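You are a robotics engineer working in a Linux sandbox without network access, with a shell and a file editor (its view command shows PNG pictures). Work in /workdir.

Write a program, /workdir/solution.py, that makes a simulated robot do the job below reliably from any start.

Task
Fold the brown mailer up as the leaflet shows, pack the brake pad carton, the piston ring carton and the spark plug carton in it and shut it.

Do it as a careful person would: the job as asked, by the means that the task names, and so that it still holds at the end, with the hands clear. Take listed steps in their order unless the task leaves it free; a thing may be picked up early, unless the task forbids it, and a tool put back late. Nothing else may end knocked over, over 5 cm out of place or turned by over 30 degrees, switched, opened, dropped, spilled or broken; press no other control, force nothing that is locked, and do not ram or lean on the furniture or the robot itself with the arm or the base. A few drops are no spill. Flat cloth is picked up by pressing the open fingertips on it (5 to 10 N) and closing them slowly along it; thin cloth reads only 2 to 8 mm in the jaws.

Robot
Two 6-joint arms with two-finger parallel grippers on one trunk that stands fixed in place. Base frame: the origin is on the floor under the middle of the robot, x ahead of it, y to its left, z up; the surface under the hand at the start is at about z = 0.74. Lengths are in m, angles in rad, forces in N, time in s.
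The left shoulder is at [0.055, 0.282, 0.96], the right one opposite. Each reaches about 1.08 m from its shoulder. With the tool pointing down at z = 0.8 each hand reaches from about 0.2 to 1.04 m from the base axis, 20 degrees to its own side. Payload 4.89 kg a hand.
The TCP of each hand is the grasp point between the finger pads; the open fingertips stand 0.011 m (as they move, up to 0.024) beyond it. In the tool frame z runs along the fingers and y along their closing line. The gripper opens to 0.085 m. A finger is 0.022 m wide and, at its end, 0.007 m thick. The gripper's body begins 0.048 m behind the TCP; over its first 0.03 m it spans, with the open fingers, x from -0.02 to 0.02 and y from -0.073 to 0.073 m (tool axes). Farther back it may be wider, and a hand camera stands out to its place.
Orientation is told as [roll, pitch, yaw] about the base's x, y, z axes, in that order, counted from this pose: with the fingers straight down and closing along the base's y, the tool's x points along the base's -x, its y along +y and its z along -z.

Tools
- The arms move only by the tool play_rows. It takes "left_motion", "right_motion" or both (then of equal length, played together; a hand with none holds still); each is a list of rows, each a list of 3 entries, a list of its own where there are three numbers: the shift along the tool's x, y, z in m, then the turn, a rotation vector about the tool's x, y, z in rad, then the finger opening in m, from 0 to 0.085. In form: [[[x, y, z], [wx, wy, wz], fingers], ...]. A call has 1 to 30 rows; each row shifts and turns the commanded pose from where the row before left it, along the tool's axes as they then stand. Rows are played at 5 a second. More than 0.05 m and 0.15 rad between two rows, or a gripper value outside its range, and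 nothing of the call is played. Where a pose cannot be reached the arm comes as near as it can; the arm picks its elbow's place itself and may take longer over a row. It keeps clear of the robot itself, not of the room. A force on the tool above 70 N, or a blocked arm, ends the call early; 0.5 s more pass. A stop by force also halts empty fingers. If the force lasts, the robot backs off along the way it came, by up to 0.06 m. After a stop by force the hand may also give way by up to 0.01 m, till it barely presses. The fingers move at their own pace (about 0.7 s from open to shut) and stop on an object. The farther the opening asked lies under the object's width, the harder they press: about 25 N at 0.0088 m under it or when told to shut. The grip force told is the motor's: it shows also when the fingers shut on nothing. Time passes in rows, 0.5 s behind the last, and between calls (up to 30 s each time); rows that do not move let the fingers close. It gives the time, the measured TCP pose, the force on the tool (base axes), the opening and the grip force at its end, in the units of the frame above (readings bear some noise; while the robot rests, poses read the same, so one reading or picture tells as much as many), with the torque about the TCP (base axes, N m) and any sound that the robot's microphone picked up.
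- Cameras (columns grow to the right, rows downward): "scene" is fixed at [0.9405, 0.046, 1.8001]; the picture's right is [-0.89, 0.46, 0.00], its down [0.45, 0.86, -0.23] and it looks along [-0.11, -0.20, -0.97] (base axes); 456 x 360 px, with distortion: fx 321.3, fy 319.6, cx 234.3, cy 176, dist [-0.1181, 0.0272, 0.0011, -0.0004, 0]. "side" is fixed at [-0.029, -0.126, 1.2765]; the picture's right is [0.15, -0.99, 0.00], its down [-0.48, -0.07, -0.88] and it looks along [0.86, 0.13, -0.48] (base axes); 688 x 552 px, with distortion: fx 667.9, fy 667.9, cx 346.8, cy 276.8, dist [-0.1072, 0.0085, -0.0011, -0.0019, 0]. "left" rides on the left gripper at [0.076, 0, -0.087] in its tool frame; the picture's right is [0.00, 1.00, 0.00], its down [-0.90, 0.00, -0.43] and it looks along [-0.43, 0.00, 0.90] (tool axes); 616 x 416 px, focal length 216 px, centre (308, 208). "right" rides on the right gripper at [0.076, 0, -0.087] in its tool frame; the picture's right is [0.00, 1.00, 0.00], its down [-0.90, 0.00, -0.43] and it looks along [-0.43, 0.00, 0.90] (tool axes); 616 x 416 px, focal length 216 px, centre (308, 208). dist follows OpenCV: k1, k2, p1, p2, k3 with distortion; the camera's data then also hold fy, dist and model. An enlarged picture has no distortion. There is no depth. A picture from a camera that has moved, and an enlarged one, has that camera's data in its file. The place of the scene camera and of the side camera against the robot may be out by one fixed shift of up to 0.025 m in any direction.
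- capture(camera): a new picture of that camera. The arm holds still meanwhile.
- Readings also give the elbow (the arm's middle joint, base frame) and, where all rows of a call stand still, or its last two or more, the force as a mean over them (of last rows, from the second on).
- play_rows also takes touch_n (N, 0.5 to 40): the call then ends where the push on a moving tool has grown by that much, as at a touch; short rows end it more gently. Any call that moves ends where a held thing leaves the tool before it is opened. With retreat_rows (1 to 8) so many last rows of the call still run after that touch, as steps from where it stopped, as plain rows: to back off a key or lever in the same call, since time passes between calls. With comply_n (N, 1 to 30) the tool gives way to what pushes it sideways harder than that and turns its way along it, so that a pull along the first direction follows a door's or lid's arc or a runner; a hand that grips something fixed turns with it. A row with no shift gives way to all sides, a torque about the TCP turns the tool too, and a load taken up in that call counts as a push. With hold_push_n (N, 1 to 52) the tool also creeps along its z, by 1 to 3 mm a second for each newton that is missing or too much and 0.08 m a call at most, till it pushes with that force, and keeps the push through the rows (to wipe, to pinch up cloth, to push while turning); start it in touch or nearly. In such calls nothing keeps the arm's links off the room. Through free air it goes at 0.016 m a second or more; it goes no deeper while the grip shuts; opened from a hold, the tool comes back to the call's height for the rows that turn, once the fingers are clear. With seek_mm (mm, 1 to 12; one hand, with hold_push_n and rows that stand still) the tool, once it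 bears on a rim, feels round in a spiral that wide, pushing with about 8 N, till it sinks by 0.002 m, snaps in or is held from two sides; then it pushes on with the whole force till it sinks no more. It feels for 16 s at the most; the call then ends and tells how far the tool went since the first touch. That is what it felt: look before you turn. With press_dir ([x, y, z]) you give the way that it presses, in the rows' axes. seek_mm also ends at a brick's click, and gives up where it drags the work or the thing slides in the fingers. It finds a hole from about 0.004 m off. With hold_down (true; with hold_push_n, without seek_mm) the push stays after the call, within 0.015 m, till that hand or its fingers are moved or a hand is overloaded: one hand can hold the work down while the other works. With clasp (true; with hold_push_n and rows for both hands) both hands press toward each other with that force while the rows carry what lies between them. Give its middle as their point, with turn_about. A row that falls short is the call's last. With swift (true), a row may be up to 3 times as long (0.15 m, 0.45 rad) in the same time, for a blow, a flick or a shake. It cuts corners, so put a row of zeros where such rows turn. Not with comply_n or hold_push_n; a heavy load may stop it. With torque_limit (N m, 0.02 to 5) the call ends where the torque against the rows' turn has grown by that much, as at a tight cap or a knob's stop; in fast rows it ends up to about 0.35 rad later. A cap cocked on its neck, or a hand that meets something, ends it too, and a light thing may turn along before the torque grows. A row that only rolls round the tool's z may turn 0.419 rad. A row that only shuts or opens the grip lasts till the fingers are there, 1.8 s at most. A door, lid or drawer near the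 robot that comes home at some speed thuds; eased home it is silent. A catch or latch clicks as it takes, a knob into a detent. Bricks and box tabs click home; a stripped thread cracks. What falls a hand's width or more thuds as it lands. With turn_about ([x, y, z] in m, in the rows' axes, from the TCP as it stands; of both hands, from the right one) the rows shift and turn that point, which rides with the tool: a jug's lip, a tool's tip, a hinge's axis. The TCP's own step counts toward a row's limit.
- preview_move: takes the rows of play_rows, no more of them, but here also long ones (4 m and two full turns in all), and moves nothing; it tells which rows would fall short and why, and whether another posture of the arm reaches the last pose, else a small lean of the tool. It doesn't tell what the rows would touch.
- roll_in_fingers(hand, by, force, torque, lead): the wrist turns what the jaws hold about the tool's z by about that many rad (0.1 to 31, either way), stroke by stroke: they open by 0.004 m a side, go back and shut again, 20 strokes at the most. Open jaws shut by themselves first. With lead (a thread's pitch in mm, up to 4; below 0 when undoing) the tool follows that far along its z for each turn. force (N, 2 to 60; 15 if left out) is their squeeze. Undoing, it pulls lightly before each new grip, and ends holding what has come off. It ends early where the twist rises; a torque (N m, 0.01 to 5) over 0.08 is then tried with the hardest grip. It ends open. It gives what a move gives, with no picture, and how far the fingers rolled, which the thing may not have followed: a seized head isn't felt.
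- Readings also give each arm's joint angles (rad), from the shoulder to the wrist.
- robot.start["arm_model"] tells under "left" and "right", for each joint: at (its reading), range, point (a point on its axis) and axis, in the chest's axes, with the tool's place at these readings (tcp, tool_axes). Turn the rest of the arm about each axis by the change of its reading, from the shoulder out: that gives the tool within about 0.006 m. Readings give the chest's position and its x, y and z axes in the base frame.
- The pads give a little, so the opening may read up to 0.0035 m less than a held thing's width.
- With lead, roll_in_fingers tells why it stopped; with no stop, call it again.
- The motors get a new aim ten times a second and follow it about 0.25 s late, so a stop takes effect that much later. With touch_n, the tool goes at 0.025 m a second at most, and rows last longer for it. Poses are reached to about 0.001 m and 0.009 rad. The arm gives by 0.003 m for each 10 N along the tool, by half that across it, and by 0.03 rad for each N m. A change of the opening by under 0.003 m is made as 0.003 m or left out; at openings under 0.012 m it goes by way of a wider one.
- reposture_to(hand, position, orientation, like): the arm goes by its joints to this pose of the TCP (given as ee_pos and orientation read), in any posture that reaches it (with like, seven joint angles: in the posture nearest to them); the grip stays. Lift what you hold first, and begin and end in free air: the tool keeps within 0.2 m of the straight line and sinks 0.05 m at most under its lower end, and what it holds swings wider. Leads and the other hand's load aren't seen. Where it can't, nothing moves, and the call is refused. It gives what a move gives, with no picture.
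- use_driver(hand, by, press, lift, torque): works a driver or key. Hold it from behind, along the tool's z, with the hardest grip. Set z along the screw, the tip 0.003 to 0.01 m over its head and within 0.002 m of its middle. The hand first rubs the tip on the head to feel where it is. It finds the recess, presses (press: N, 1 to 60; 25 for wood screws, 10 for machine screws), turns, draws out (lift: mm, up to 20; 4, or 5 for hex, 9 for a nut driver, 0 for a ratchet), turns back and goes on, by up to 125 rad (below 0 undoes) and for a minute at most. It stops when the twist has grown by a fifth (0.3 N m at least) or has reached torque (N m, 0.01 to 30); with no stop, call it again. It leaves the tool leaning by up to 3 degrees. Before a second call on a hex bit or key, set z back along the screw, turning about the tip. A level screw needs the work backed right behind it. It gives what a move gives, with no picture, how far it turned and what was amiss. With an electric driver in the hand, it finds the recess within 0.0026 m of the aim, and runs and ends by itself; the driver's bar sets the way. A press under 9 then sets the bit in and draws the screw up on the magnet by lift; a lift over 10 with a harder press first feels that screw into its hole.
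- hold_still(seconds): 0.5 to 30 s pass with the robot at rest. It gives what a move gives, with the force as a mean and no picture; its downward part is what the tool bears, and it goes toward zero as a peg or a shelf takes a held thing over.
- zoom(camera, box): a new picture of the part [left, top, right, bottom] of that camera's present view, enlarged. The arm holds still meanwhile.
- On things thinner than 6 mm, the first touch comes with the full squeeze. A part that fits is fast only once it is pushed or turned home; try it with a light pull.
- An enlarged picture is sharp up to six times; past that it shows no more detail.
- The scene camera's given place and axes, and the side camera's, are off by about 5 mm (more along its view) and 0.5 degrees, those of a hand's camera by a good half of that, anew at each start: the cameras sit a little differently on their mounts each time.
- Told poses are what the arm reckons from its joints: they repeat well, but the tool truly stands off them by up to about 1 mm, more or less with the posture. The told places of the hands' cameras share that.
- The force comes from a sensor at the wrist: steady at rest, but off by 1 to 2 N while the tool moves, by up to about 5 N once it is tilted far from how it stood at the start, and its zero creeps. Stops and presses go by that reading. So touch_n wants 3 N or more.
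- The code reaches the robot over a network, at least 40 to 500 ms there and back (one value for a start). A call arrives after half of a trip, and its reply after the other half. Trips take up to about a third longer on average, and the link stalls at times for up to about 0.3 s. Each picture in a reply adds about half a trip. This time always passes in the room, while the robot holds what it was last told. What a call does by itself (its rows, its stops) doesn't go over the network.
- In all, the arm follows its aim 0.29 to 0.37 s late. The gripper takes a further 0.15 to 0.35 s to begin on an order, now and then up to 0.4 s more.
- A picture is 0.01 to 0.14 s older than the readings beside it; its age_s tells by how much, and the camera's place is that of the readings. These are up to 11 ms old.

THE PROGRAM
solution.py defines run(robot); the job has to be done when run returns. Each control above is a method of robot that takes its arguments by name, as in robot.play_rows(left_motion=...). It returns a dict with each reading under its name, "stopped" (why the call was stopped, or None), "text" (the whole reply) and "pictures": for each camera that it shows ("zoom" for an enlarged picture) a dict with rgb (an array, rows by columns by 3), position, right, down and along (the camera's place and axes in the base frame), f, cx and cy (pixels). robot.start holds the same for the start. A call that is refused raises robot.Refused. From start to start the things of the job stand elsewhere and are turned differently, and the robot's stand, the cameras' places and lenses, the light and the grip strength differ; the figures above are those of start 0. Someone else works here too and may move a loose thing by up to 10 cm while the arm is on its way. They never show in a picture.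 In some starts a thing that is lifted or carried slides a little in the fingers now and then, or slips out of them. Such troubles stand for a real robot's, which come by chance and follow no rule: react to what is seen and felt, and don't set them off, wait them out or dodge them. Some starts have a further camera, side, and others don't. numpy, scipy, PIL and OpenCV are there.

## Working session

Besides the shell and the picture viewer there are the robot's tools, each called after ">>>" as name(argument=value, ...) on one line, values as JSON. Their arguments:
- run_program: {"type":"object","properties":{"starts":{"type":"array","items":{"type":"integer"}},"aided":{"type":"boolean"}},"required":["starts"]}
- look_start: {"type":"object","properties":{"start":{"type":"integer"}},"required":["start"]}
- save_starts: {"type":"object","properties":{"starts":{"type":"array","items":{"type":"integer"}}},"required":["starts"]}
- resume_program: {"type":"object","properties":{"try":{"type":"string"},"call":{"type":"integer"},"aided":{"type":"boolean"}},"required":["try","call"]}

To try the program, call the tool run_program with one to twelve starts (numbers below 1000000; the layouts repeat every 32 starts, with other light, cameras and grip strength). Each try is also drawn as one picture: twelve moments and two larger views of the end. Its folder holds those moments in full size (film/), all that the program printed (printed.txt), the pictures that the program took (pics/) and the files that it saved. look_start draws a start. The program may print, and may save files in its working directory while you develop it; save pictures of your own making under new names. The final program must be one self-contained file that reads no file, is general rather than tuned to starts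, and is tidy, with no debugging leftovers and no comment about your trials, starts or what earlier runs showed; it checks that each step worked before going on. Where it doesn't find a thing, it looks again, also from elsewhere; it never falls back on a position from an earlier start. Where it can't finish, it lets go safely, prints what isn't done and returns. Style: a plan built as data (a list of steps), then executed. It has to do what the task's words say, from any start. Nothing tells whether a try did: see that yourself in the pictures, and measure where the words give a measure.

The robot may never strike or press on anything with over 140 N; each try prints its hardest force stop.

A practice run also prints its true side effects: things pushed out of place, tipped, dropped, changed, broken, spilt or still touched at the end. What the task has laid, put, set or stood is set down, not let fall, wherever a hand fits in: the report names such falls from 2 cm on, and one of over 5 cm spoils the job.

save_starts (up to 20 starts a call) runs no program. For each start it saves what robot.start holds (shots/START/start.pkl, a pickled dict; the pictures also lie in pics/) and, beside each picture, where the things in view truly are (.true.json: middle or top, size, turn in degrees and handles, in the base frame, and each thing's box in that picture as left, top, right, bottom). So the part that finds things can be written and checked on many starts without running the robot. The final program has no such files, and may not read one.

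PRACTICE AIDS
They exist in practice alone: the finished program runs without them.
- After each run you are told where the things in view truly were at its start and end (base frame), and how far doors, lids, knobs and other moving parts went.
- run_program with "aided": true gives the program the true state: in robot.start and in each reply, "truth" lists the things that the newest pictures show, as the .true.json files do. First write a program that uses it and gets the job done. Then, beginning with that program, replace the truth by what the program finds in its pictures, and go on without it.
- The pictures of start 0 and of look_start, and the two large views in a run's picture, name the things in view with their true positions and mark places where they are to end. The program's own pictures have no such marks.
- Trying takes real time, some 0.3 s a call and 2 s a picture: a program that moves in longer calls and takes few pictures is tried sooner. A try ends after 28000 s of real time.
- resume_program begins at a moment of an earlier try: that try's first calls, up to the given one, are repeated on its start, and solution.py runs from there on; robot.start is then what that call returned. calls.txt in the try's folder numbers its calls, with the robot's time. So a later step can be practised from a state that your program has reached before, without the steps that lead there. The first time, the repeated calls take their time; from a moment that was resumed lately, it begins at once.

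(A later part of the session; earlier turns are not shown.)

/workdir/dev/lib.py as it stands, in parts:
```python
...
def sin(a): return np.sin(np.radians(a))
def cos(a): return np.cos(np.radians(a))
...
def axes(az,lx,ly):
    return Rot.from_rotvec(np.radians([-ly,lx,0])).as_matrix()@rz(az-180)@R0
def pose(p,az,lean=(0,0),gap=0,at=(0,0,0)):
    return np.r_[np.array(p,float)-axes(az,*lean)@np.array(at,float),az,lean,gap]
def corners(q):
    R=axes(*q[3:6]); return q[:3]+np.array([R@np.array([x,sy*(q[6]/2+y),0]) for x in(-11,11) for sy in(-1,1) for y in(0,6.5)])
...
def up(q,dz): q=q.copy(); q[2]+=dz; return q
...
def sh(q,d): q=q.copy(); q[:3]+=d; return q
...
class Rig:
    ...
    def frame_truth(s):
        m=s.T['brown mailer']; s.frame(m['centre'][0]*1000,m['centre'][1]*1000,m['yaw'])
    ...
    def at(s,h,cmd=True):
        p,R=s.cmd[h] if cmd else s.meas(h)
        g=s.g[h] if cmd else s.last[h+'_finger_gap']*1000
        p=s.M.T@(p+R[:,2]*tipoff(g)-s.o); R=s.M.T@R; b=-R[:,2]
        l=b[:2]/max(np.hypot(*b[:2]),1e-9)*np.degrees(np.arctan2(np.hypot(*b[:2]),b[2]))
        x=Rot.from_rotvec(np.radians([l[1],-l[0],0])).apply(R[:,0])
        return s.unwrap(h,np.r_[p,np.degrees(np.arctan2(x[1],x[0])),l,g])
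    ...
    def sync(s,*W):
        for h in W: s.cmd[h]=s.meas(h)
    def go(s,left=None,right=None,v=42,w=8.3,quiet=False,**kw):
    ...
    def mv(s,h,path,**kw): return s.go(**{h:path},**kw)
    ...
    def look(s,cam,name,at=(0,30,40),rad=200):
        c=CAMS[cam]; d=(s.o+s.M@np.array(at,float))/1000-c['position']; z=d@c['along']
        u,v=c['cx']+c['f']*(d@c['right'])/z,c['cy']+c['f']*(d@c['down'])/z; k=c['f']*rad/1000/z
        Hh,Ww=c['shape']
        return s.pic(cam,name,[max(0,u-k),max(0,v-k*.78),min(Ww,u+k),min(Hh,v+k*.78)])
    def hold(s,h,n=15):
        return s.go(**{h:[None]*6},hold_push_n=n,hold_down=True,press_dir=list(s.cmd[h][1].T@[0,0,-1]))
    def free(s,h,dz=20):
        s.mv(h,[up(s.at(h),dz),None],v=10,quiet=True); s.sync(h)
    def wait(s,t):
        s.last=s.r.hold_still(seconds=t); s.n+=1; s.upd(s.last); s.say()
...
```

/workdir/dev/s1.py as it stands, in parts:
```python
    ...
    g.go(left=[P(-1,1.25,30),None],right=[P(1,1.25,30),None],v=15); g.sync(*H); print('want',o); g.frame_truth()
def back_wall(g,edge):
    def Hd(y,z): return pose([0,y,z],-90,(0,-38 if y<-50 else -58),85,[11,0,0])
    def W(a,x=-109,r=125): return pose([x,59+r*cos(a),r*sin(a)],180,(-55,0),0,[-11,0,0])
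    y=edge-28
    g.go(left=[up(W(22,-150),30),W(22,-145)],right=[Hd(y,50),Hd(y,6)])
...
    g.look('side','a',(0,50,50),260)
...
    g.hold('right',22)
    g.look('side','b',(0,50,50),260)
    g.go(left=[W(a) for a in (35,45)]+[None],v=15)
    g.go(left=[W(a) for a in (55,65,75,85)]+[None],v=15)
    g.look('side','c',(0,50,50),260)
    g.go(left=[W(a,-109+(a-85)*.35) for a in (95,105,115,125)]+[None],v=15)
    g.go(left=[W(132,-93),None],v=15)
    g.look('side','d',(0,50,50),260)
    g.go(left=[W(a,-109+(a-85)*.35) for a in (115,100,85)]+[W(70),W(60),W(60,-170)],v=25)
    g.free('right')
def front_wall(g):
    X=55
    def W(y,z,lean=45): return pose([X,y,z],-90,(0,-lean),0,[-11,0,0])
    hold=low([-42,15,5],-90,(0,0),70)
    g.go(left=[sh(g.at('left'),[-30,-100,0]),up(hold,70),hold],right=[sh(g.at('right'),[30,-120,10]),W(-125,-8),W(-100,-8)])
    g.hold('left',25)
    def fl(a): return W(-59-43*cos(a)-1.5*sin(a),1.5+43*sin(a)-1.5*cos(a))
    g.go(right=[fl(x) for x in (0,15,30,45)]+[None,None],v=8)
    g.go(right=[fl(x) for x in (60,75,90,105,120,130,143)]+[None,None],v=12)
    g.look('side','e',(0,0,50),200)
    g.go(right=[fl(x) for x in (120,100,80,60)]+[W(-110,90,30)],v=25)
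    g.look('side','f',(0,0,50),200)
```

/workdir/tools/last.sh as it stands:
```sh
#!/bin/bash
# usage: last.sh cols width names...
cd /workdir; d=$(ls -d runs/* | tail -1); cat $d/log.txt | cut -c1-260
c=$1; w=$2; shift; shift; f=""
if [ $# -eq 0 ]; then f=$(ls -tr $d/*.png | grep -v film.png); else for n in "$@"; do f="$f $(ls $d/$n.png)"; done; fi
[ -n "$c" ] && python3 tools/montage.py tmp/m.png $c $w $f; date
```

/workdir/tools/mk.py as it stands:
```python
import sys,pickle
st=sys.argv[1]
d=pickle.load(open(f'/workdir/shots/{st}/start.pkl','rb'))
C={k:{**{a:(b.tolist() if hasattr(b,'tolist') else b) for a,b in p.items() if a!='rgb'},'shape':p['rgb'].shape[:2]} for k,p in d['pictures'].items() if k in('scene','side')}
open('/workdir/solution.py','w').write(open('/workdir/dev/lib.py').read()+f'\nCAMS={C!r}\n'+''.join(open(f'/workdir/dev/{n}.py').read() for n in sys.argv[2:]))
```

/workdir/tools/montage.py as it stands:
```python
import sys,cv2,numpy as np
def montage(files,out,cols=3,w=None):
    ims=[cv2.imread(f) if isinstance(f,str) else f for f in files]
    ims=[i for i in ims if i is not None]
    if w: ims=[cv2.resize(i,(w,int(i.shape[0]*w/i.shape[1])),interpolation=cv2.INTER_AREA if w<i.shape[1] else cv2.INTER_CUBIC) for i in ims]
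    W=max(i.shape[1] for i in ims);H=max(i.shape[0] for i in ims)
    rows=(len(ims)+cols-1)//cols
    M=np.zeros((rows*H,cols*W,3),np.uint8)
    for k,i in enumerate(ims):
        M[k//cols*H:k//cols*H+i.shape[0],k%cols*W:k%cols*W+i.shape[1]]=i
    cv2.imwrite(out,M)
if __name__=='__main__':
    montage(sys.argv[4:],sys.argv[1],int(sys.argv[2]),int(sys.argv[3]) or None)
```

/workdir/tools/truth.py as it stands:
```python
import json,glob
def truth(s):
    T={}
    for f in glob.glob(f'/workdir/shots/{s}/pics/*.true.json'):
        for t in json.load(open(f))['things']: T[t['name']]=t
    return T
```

View /workdir/tmp/m.png

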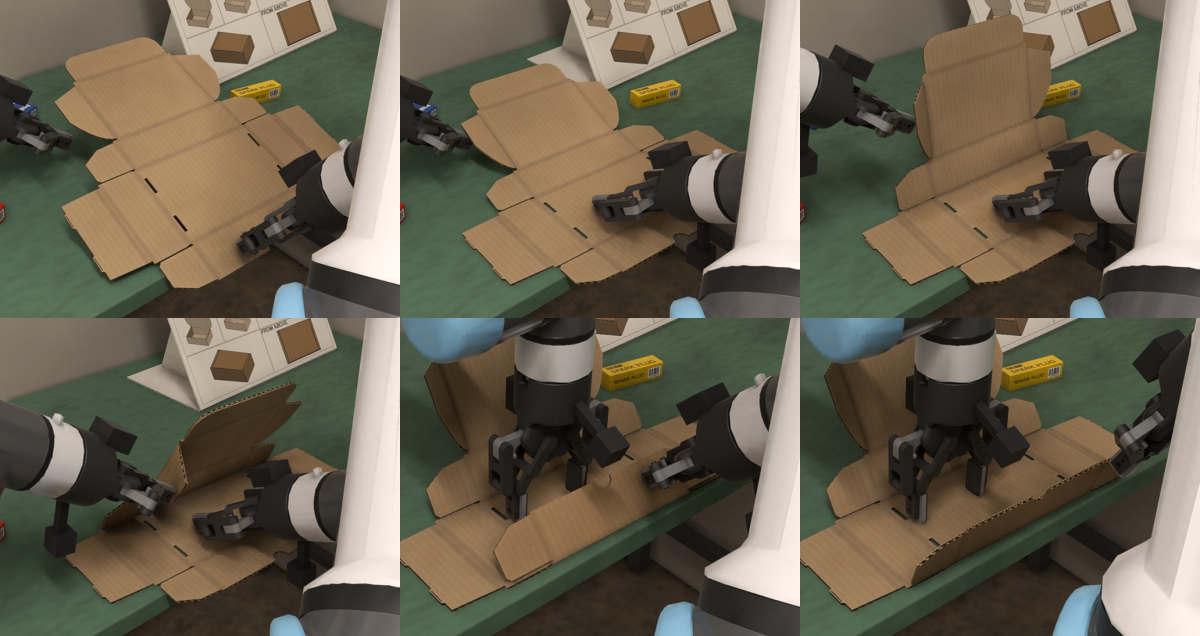

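```bash
cd /workdir && python3 - <<'EOF'
s=open('dev/lib.py').read()
s=s.replace("def corners(q):","""def rot(ax,a): return Rot.from_euler(ax,a,degrees=True).as_matrix()
def att(R):
    b=-R[:,2]; l=b[:2]/max(np.hypot(*b[:2]),1e-9)*np.degrees(np.arctan2(np.hypot(*b[:2]),b[2]))
    x=Rot.from_rotvec(np.radians([l[1],-l[0],0])).apply(R[:,0])
    return np.degrees(np.arctan2(x[1],x[0])),l
def corners(q):""")
open('dev/lib.py','w').write(s)
s=open('dev/s1.py').read()
a=s.index('def back_wall');b=s.index('def front_wall')
s=s[:a]+'''def back_wall(g,edge):
    def Hd(y,z): return pose([0,y,z],-90,(0,-38 if y<-50 else -58),85,[11,0,0])
    def W(a,t=None):
        t=np.clip((a-22)/30,0,1) if t is None else t; r=np.interp(a,[50,95],[125,85])
        return pose([-107+42*t,59+r*cos(a),r*sin(a)],*att(rot('x',t*a)@rot('z',-25*t)@axes(180,-55-45*t,0)),0,[-11,0,0])
    y=edge-28
    g.go(left=[sh(W(22),[-40,0,30]),sh(W(22),[-36,0,0])],right=[Hd(y,50),Hd(y,6)])
    g.go(right=[Hd(y,-11),None],v=3)
    g.go(left=W(22),v=15)
    g.go(right=[Hd(y,-1),Hd(y,25),Hd(-18,25),Hd(-18,5)],v=[2,15,40,6])
    g.hold('right',22)
    g.go(left=[W(a) for a in (27,32,37)]+[None],v=15)
    g.go(left=[W(a) for a in (42,47,52)]+[None],v=15)
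    g.look('side','b',(0,50,50),260)
    g.go(left=[W(a) for a in (60,70,80,90)]+[None],v=15)
    g.go(left=[W(a) for a in (100,110,120,130,138,143)]+[None],v=15)
    g.look('side','d',(0,50,50),260)
    g.go(left=[W(a) for a in (125,110,95,80,65)]+[sh(W(65),[-100,0,20])],v=25)
    g.free('right')
'''+s[b:]
s=s.replace("left=[sh(g.at('left'),[-30,-100,0]),up(hold,70),hold]","left=[pose([-170,-20,110],-135,(-20,0),70),up(hold,70),hold]").replace("    g.look('side','e',(0,0,50),200)\n","")
s+='''def ears(g,s,aB=73,aF=72,top=152):
    h='right' if s>0 else 'left'
    def E(f,th,al,d=40,w=22,off=13):
        u=np.array([0,f*cos(al),sin(al)]); e=np.array([s,0,0.]); n=np.array([0,-f*sin(al),cos(al)])
        return np.array([95*s,59*f,1.5])+u*w+(e*cos(th)+n*sin(th))*d-(n*cos(th)-e*sin(th))*off
    az=0 if s>0 else 180
    B=lambda th:pose(E(1,th,aB),az,(30*s,-12),0)
    F=lambda th:pose(E(-1,th,aF),az,(10*s,-10),0)
    g.mv(h,[pose([190*s,-40,90],az,(30*s,-12),0),sh(B(-15),[45*s,0,25]),B(-15)])
    g.mv(h,[B(t) for t in range(0,91,15)]+[None])
    g.mv(h,[B(t) for t in (105,120,135,top)]+[None])
    g.look('side','g'+h,(50*s,0,50),170)
    g.mv(h,[B(t) for t in (135,110,85)]+[up(B(70),50),up(F(-25),60),F(-25)])
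    g.mv(h,[F(t) for t in (0,15,30,45,60,75,90,105,120,135,top)]+[None])
    g.mv(h,[F(t) for t in (135,115)]+[up(F(100),50)])
    g.look('side','h'+h,(50*s,0,50),170)
'''
open('dev/s1.py','w').write(s)
EOF
cat > dev/e6.py <<'EOF'
def run(robot):
    g=Rig(robot); g.frame_truth(); g.wait(.5); g.sync(*H)
    back_wall(g,200-(g.o[0]+g.o[1])*.7071); g.frame_truth()
    if g.ang('back wall')>30: front_wall(g); g.frame_truth(); ears(g,1)
EOF
python3 tools/mk.py 4 s1 e6; ATPOSE=1 python3 tools/fake.py 4 550 270 0
```

```text
#7 t14 back_wall:165 reach 225 q7 31 hands 169 V 655 table 3
#11 t22 back_wall:169 reach 163 q7 138 hands 25 V 577 table 45
#18 t41 front_wall:181 reach 108 q7 61 hands 25 V 244 table 25
#19 t43 front_wall:182 reach 108 q7 62 hands 26 V 231 table 36
calls 28 time 59
```

>>> resume_program(try="018_start4", call=4, aided=true)

```text
start 4: the program ran to its end; ended at 78 s after 28 calls; force stops 1, the hardest at 70 N; side effects: mailer is still touched; picture: runs/023_start4/film.png
truly, at the start (base frame, m): brown mailer middle [0.633, -0.188, 0.741], turned -47.0 degrees; brake pad carton middle [0.471, 0.099, 0.751], turned 166.0 degrees; brown mailer inside top [0.636, -0.185, 0.743], turned -47.0 degrees; piston ring carton middle [0.753, 0.129, 0.749], turned 156.0 degrees; spark plug carton middle [0.861, -0.26, 0.752], turned -55.0 degrees; brown mailer left back ear middle [0.611, -0.043, 0.741], turned to 0.0 degrees (shut 90.0, open 0.0); brown mailer left inner wall middle [0.507, -0.054, 0.741], turned to 0.0 degrees (shut 90.0, open 0.0); brown mailer left lid wing middle [0.684, 0.007, 0.741], turned to 0.0 degrees (shut 90.0, open 0.0); brown mailer front wall middle [0.571, -0.247, 0.741], turned to 0.0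 degrees (shut 90.0, open 0.0); brown mailer left wall top middle [0.527, -0.076, 0.741], turned to 0.0 degrees (shut 90.0, open 0.0); brown mailer left outer wall middle [0.547, -0.097, 0.741], turned to -0.0 degrees (shut 90.0, open 0.0); brown mailer right front ear middle [0.655, -0.334, 0.741], turned to -0.0 degrees (shut 90.0, open 0.0); brown mailer left front ear middle [0.489, -0.158, 0.741], turned to -0.0 degrees (shut 90.0, open 0.0); brown mailer right outer wall middle [0.719, -0.279, 0.741], turned to -0.0 degrees (shut 90.0, open 0.0); brown mailer right wall top middle [0.74, -0.301, 0.741], turned to 0.0 degrees (shut 90.0, open 0.0); brown mailer lid middle [0.756, -0.072, 0.741], turned to -0.0 degrees (shut 90.0, open 0.0)
truly, at the end (base frame, m): brown mailer middle [0.565, -0.2, 0.741], turned -38.0 degrees; brake pad carton middle [0.478, 0.095, 0.751], turned 171.0 degrees; brown mailer inside top [0.567, -0.197, 0.743], turned -38.0 degrees; piston ring carton middle [0.753, 0.129, 0.749], turned 156.0 degrees; spark plug carton middle [0.861, -0.26, 0.752], turned -55.0 degrees; brown mailer back wall middle [0.61, -0.143, 0.764], turned to 58.3 degrees (shut 90.0, open 0.0); brown mailer right front ear middle [0.617, -0.301, 0.774], turned to 70.8 degrees (shut 90.0, open 0.0); brown mailer front wall middle [0.521, -0.254, 0.766], turned to 66.2 degrees (shut 90.0, open 0.0); brown mailer left outer wall middle [0.467, -0.122, 0.742], turned to 0.1 degrees (shut 90.0, open 0.0); brown mailer right outer wall middle [0.663, -0.277, 0.741], turned to 0.0 degrees (shut 90.0, open 0.0); brown mailer left back ear middle [0.515, -0.068, 0.763], turned to 0.0 degrees (shut 90.0, open 0.0); brown mailer right back ear middle [0.676, -0.223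, 0.776], turned to 75.0 degrees (shut 90.0, open 0.0); brown mailer right wall top middle [0.686, -0.296, 0.742], turned to 0.8 degrees (shut 90.0, open 0.0); brown mailer left front ear middle [0.427, -0.179, 0.765], turned to -0.1 degrees (shut 90.0, open 0.0); brown mailer right inner wall middle [0.709, -0.314, 0.742], turned to 0.0 degrees (shut 90.0, open 0.0); brown mailer left wall top middle [0.443, -0.104, 0.742], turned to -0.1 degrees (shut 90.0, open 0.0)
truly, parts that move: brown mailer left back ear turns from 90 (shut) to 0 (open) degrees: 0 at the start, 0 to 0 on the way, 0 at the end; brown mailer left inner wall turns from 90 (shut) to 0 (open) degrees: 0 at the start, 0 to 0.1 on the way, 0.1 at the end; brown mailer left lid wing turns from 90 (shut) to 0 (open) degrees: 0 at the start, 0 to 20 on the way, 10.4 at the end; brown mailer front wall turns from 90 (shut) to 0 (open) degrees: 0 at the start, -2.8 to 133.8 on the way, 66.2 at the end; brown mailer left wall top turns from 90 (shut) to 0 (open) degrees: 0 at the start, -0.1 to 0 on the way, -0.1 at the end; brown mailer left outer wall turns from 90 (shut) to 0 (open) degrees: -0 at the start, -0 to 0.3 on the way, 0.1 at the end; brown mailer right front ear turns from 90 (shut) to 0 (open) degrees: -0 at the start, -1 to 137.4 on the way, 70.8 at the end; brown mailer left front ear turns from 90 (shut) to 0 (open) degrees: -0 at the start, -0.1 to 0.1 on the way, -0.1 at the end
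```

```bash
cd /workdir && tools/last.sh 3 400
```

```text
frame 587.0 -197.0 -46.0
#1 t10 L -193,-23,25.9 F -0,0,0 g0 R 167,-15,26.7 F -0,-0,-0 g0 | @(0,0,2) 0
#2 t14 L -149,175,38.3 F -1,1,2 g0 R 0,-95,12.7 F 2,-4,1 g85 | 
#3 t17 R 0,-95,-3.1 F 1,-4,4 g85 | F=-3 @(-1,-8,29) 0 tilt22
#4 t18 L -113,175,38.3 F -1,1,2 g0 | @(-1,-8,29) 0 tilt21
#5 t22 R 0,-12,17.3 F 2,-4,8 g85 ERR0,0,3 | F=2 B=10 Lid=5 LW=11 @(1,-5,8) -1 tilt6
#6 t24 R 1,-12,11.6 F 1,-4,20 g86 | B=15 Lid=8 LW=20 @(2,-6,1) -1
   >> ['the left forearm leant on something, up to 30 N', 'stopped in row 7 (left hand): the arm was blocked (hand on something outside); the commanded pose is now the measured one']
#7 t26 L -97,166,59.6 F -2,3,2 g0 | B=24 LW=16 @(2,-6,3) -1 tilt1
   >> ['the left forearm leant on something, up to 60 N', 'stopped in row 2 (left hand): the arm was blocked (forearm on something outside); the commanded pose is now the measured one']
#8 t28 L -96,164,73.1 F -2,1,0 g0 | @(2,-6,6) -1 tilt4
  pic b 
#10 t33 L -64,71,88.8 F -2,3,3 g0 | B=69 Lid=6 LW=10 @(4,-23,3) 4 tilt1
   >> ['the left forearm leant on something, up to 22 N']
#11 t36 L -63,-1,60.7 F -1,2,5 g0 | F=-1 B=128 Lid=4 @(3,-23,2) 6
  pic d 
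   >> ['the left forearm leant on something, up to 7 N']
#13 t41 L -163,115,115.8 F -2,1,2 g0 | B=63 Lid=1 @(3,-22,2) 6
frame 573.0 -214.0 -40.0
#15 t48 L -42,15,5.3 F -1,-0,1 g71 R 55,-107,-14.9 F 2,-4,2 g0 | @(0,3,2) 0 tilt1
#16 t51 L -41,15,2.9 F -3,1,24 g73 | F=2 @(0,3,1) 0
#17 t54 R 54,-98,24.0 F 2,-7,-3 g0 | F=42 @(0,4,1) 0
#18 t57 R 54,-33,24.9 F 2,-6,6 g0 ERR-1,0,4 | F=134 @(0,4,1) 1
   >> ['stopped in row 4 (right hand): the held thing left the tool; the commanded pose is now the measured one']
#19 t58 R 55,-78,35.2 F 0,-4,2 g0 | F=70
  pic f 
frame 576.0 -211.0 -39.0
#21 t64 R 137,90,24.2 F 18,7,12 g0 ERR7,3,8 | B=50 RBE=-4 @(-8,-5,1) -2
#22 t67 R 108,27,35.7 F -0,-1,3 g0 | B=81 RBE=76 @(-8,-6,1) -3
#23 t69 R 65,36,33.0 F -1,-2,3 g0 | B=61 Lid=-1 RBE=142 @(-8,-5,1) -3
  pic gright 
   >> ['stopped in row 11 (right hand): the force on the tool passed its limit at 70 N (the readings are from after the stop); the commanded pose is']
#25 t72 R 126,-95,33.6 F -0,-3,5 g0 | F=67 B=59
#26 t76 R 66,-38,31.9 F 0,-0,2 g0 | RFE=137 RBE=75 @(-15,2,1) 1
#27 t78 R 102,-28,85.4 F -0,-1,1 g0 | RFE=71
  pic hright 
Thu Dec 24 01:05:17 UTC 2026
```

View /workdir/tmp/m.png

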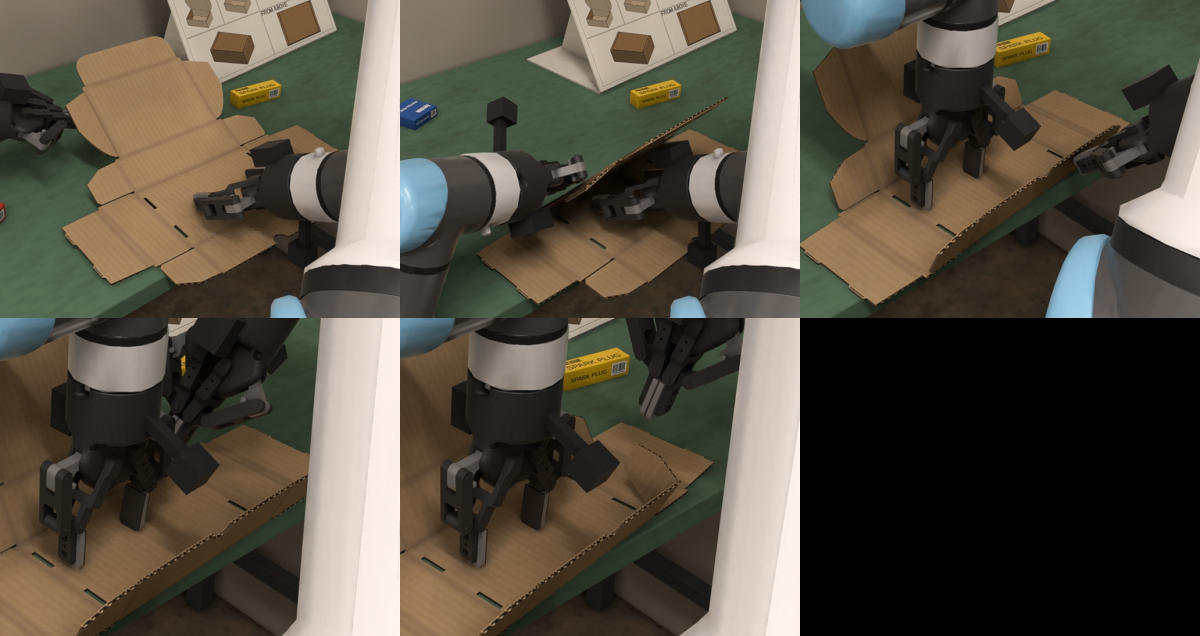

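```bash
cd /workdir && ls && cat dev/lib.py
```

```text
dev
pics
runs
shots
solution.py
start0
tmp
tools
import numpy as np, json, cv2, pickle
from scipy.spatial.transform import Rotation as Rot
np.set_printoptions(precision=1, suppress=True, linewidth=200)
def print(*a):
    open('log.txt','a').write(' '.join(str(x) for x in a)+'\n')
R0=np.diag([-1.,1,-1])
H=('left','right')
BASE={'left':np.array([60,420.]),'right':np.array([60,-420.])}
def sin(a): return np.sin(np.radians(a))
def cos(a): return np.cos(np.radians(a))
def wrap(a): return (a+180)%360-180
def rz(a): return Rot.from_euler('z',a,degrees=True).as_matrix()
def unit(v): v=np.array(v,float); return v/np.linalg.norm(v)
def tipoff(g):
    return float(np.interp(g,[0,10,20,30,40,50,60,70,80,85],[24.3,24.2,23.7,22.9,21.7,20.1,18.1,15.7,12.7,11]))
def axes(az,lx,ly):
    return Rot.from_rotvec(np.radians([-ly,lx,0])).as_matrix()@rz(az-180)@R0
def pose(p,az,lean=(0,0),gap=0,at=(0,0,0)):
    return np.r_[np.array(p,float)-axes(az,*lean)@np.array(at,float),az,lean,gap]
def rot(ax,a): return Rot.from_euler(ax,a,degrees=True).as_matrix()
def att(R):
    b=-R[:,2]; l=b[:2]/max(np.hypot(*b[:2]),1e-9)*np.degrees(np.arctan2(np.hypot(*b[:2]),b[2]))
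    x=Rot.from_rotvec(np.radians([l[1],-l[0],0])).apply(R[:,0])
    return np.degrees(np.arctan2(x[1],x[0])),l
def corners(q):
    R=axes(*q[3:6]); return q[:3]+np.array([R@np.array([x,sy*(q[6]/2+y),0]) for x in(-11,11) for sy in(-1,1) for y in(0,6.5)])
def low(p,az,lean=(0,0),gap=0):
    q=pose(p,az,lean,gap); q[2]+=p[2]-corners(q)[:,2].min(); return q
def up(q,dz): q=q.copy(); q[2]+=dz; return q
def atz(q,z): q=q.copy(); q[2]=z; return q
def sh(q,d): q=q.copy(); q[:3]+=d; return q
def gp(q,g): q=q.copy(); q[6]=g; return q
SHORT={'front wall':'F','back wall':'B','lid':'Lid','tuck flap':'T','left front ear':'LFE','right front ear':'RFE','left back ear':'LBE','right back ear':'RBE',
 'left outer wall':'LO','left wall top':'LT','left inner wall':'LI','right outer wall':'RO','right wall top':'RT','right inner wall':'RI','left lid wing':'LW','right lid wing':'RW'}
class Rig:
    def __init__(s,robot):
        s.r=robot; s.last=robot.start; s.cmd={}; s.g={}
        s.T={}
        for h in H:
            s.cmd[h]=s.meas(h); s.g[h]=min(85,s.last[h+'_finger_gap']*1000)
            if s.g[h]<5: s.g[h]=0
        s.o=np.array([0,0,740.]); s.M=np.eye(3); s.n=0; s.yaw=0
        s.upd(s.last)
    def upd(s,r):
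        s.fresh={t['name'].replace('brown mailer ',''):t for t in r.get('truth',[])}
        s.T.update(s.fresh)
    def frame_truth(s):
        m=s.T['brown mailer']; s.frame(m['centre'][0]*1000,m['centre'][1]*1000,m['yaw'])
    def frame(s,x,y,yaw): s.o=np.array([x,y,740.]); s.M=rz(yaw); s.yaw=yaw; print('frame',x,y,yaw)
    def meas(s,h):
        return np.array(s.last[h+'_ee_pos'])*1000, Rot.from_euler('xyz',s.last[h+'_orientation']).as_matrix()@R0
    def unwrap(s,h,q):
        d=BASE[h]-(s.o+s.M@q[:3]-266*s.M@axes(*q[3:6])[:,2])[:2]; mid=np.degrees(np.arctan2(-d[1],-d[0]))+180-s.yaw
        q=np.array(q,float); q[3]=mid+wrap(q[3]-mid); return q
    def at(s,h,cmd=True):
        p,R=s.cmd[h] if cmd else s.meas(h)
        g=s.g[h] if cmd else s.last[h+'_finger_gap']*1000
        p=s.M.T@(p+R[:,2]*tipoff(g)-s.o); R=s.M.T@R; b=-R[:,2]
        l=b[:2]/max(np.hypot(*b[:2]),1e-9)*np.degrees(np.arctan2(np.hypot(*b[:2]),b[2]))
        x=Rot.from_rotvec(np.radians([l[1],-l[0],0])).apply(R[:,0])
        return s.unwrap(h,np.r_[p,np.degrees(np.arctan2(x[1],x[0])),l,g])
    def force(s,h): return s.M.T@np.array(s.last[h+'_contact_force'])
    def sync(s,*W):
        for h in W: s.cmd[h]=s.meas(h)
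    def go(s,left=None,right=None,v=42,w=8.3,quiet=False,**kw):
        W={h:(x if isinstance(x,list) else [x]) for h,x in zip(H,(left,right)) if x is not None}
        n=max(len(x) for x in W.values())
        seq={h:[] for h in W}
        cur={h:s.at(h) for h in W}
        for i in range(n):
            nxt={}; k=1
            vi=v[i] if isinstance(v,list) else v
            for h in W:
                a=cur[h]; b=nxt[h]=s.unwrap(h,W[h][i]) if i<len(W[h]) and W[h][i] is not None else a
                m=(a+b)/2; e=(b-a)*1e-3
                ang=max(np.degrees(Rot.from_matrix(axes(*x[3:6]).T@axes(*(x+e)[3:6])).magnitude())*1e3 for x in(a,m,b))
                k=max(k,int(np.ceil(np.linalg.norm(b[:3]-a[:3])/vi-1e-6)),int(np.ceil(ang/w-1e-6)),int(np.ceil((np.linalg.norm(b[:3]-a[:3])+abs(tipoff(a[6])-tipoff(b[6]))+.43*ang)/49.5)))
            for h in W:
                a,b=cur[h],nxt[h]
                for j in range(1,k+1):
                    q=a+(b-a)*j/k; R=s.M@axes(*q[3:6])
                    seq[h].append((s.o+s.M@q[:3]-R[:,2]*tipoff(q[6]),R,b[6]))
            cur=nxt
        N=len(next(iter(seq.values())))
        for i in range(0,N,30):
            args={}; st={h:s.cmd[h] for h in W}
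            for h in W:
                p,R=s.cmd[h]; rows=[]
                for q,Q,g in seq[h][i:i+30]:
                    rows.append([list(R.T@(q-p)/1000),list(Rot.from_matrix(R.T@Q).as_rotvec()),float(g)/1000]); p,R=q,Q
                s.cmd[h]=(p,R); s.g[h]=g; args[h+'_motion']=rows
            s.last=r=s.r.play_rows(**args,**kw); s.n+=1; s.upd(r)
            extra=[l for l in r['text'].split('\n') if not any(l.startswith(x) for x in('time','left_','right_','chest','left joints','right joints','stops so far','hardest press'))]
            if extra: print('   >>',[e[:140] for e in extra])
            if r['stopped'] or 'hold_push_n' in kw or 'comply_n' in kw:
                for h in W:
                    m=s.meas(h)
                    if r['stopped']:
                        P=[st[h]]+[q[:2] for q in seq[h][i:i+30]]; best=None
                        for a,b in zip(P,P[1:]):
                            d=b[0]-a[0]; t=np.clip((m[0]-a[0])@d/max(d@d,1e-9),0,1); q=a[0]+t*d
                            Q=a[1]@Rot.from_rotvec(Rot.from_matrix(a[1].T@b[1]).as_rotvec()*t).as_matrix()
                            e=np.linalg.norm(q-m[0])+50*Rot.from_matrix(Q.T@m[1]).magnitude()
                            if best is None or e<best[0]: best=(e,q,Q)
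                        s.cmd[h]=best[1:] if best[0]<3 else m
                    else: s.cmd[h]=m
            if r['stopped']: break
        if not quiet: s.say(tuple(W))
        return r
    def mv(s,h,path,**kw): return s.go(**{h:path},**kw)
    def say(s,W=H):
        f=lambda v,k=1:','.join(f'{x:.{k}f}' for x in v)
        o=[]
        for h in W:
            m=s.at(h,False); e=(m-s.at(h))[:3]
            o.append(f"{h[0].upper()} {f(m[:2],0)},{m[2]:.1f} F {f(s.force(h),0)} g{m[6]:.0f}"+(' ERR'+f(e,0) if np.linalg.norm(e)>2.5 else ''))
        print(f"#{s.n} t{s.last['time']:.0f}",*o,'|',s.angles())
    def angles(s,all=False):
        P=s.__dict__.setdefault('P',{}); o=[]
        for n in SHORT:
            if n in s.fresh and (abs(s.fresh[n]['now']-P.get(n,0))>=1.5 or all and abs(s.fresh[n]['now'])>=1):
                P[n]=s.fresh[n]['now']; o.append(f"{SHORT[n]}={P[n]:.0f}")
        if 'brown mailer' in s.fresh:
            m=s.fresh['brown mailer']; d=s.M.T@(np.array(m['centre'])*1000-s.o)
            t=f"@({d[0]:.0f},{d[1]:.0f},{d[2]:.0f}) {wrap(m['yaw']-s.yaw):.0f}"+(f" tilt{m['tilt']}" if m['tilt'] else '')
            if t!=P.get('m'): o.append(t); P['m']=t
        return ' '.join(o)
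    def pic(s,cam,name,box=None):
        r=s.r.zoom(camera=cam,box=[int(b) for b in box]) if box is not None else s.r.capture(camera=cam)
        s.n+=1; s.upd(r); p=list(r['pictures'].values())[0]
        cv2.imwrite(name+'.png',p['rgb'][:,:,::-1]); pickle.dump({**p,'truth':dict(s.T)},open(name+'.pkl','wb')); print('  pic',name,s.angles()); return p
    def look(s,cam,name,at=(0,30,40),rad=200):
        c=CAMS[cam]; d=(s.o+s.M@np.array(at,float))/1000-c['position']; z=d@c['along']
        u,v=c['cx']+c['f']*(d@c['right'])/z,c['cy']+c['f']*(d@c['down'])/z; k=c['f']*rad/1000/z
        Hh,Ww=c['shape']
        return s.pic(cam,name,[max(0,u-k),max(0,v-k*.78),min(Ww,u+k),min(Hh,v+k*.78)])
    def hold(s,h,n=15):
        return s.go(**{h:[None]*6},hold_push_n=n,hold_down=True,press_dir=list(s.cmd[h][1].T@[0,0,-1]))
    def free(s,h,dz=20):
        s.mv(h,[up(s.at(h),dz),None],v=10,quiet=True); s.sync(h)
    def wait(s,t):
        s.last=s.r.hold_still(seconds=t); s.n+=1; s.upd(s.last); s.say()
    def ang(s,n): return s.T.get(n,{'now':99})['now']
```

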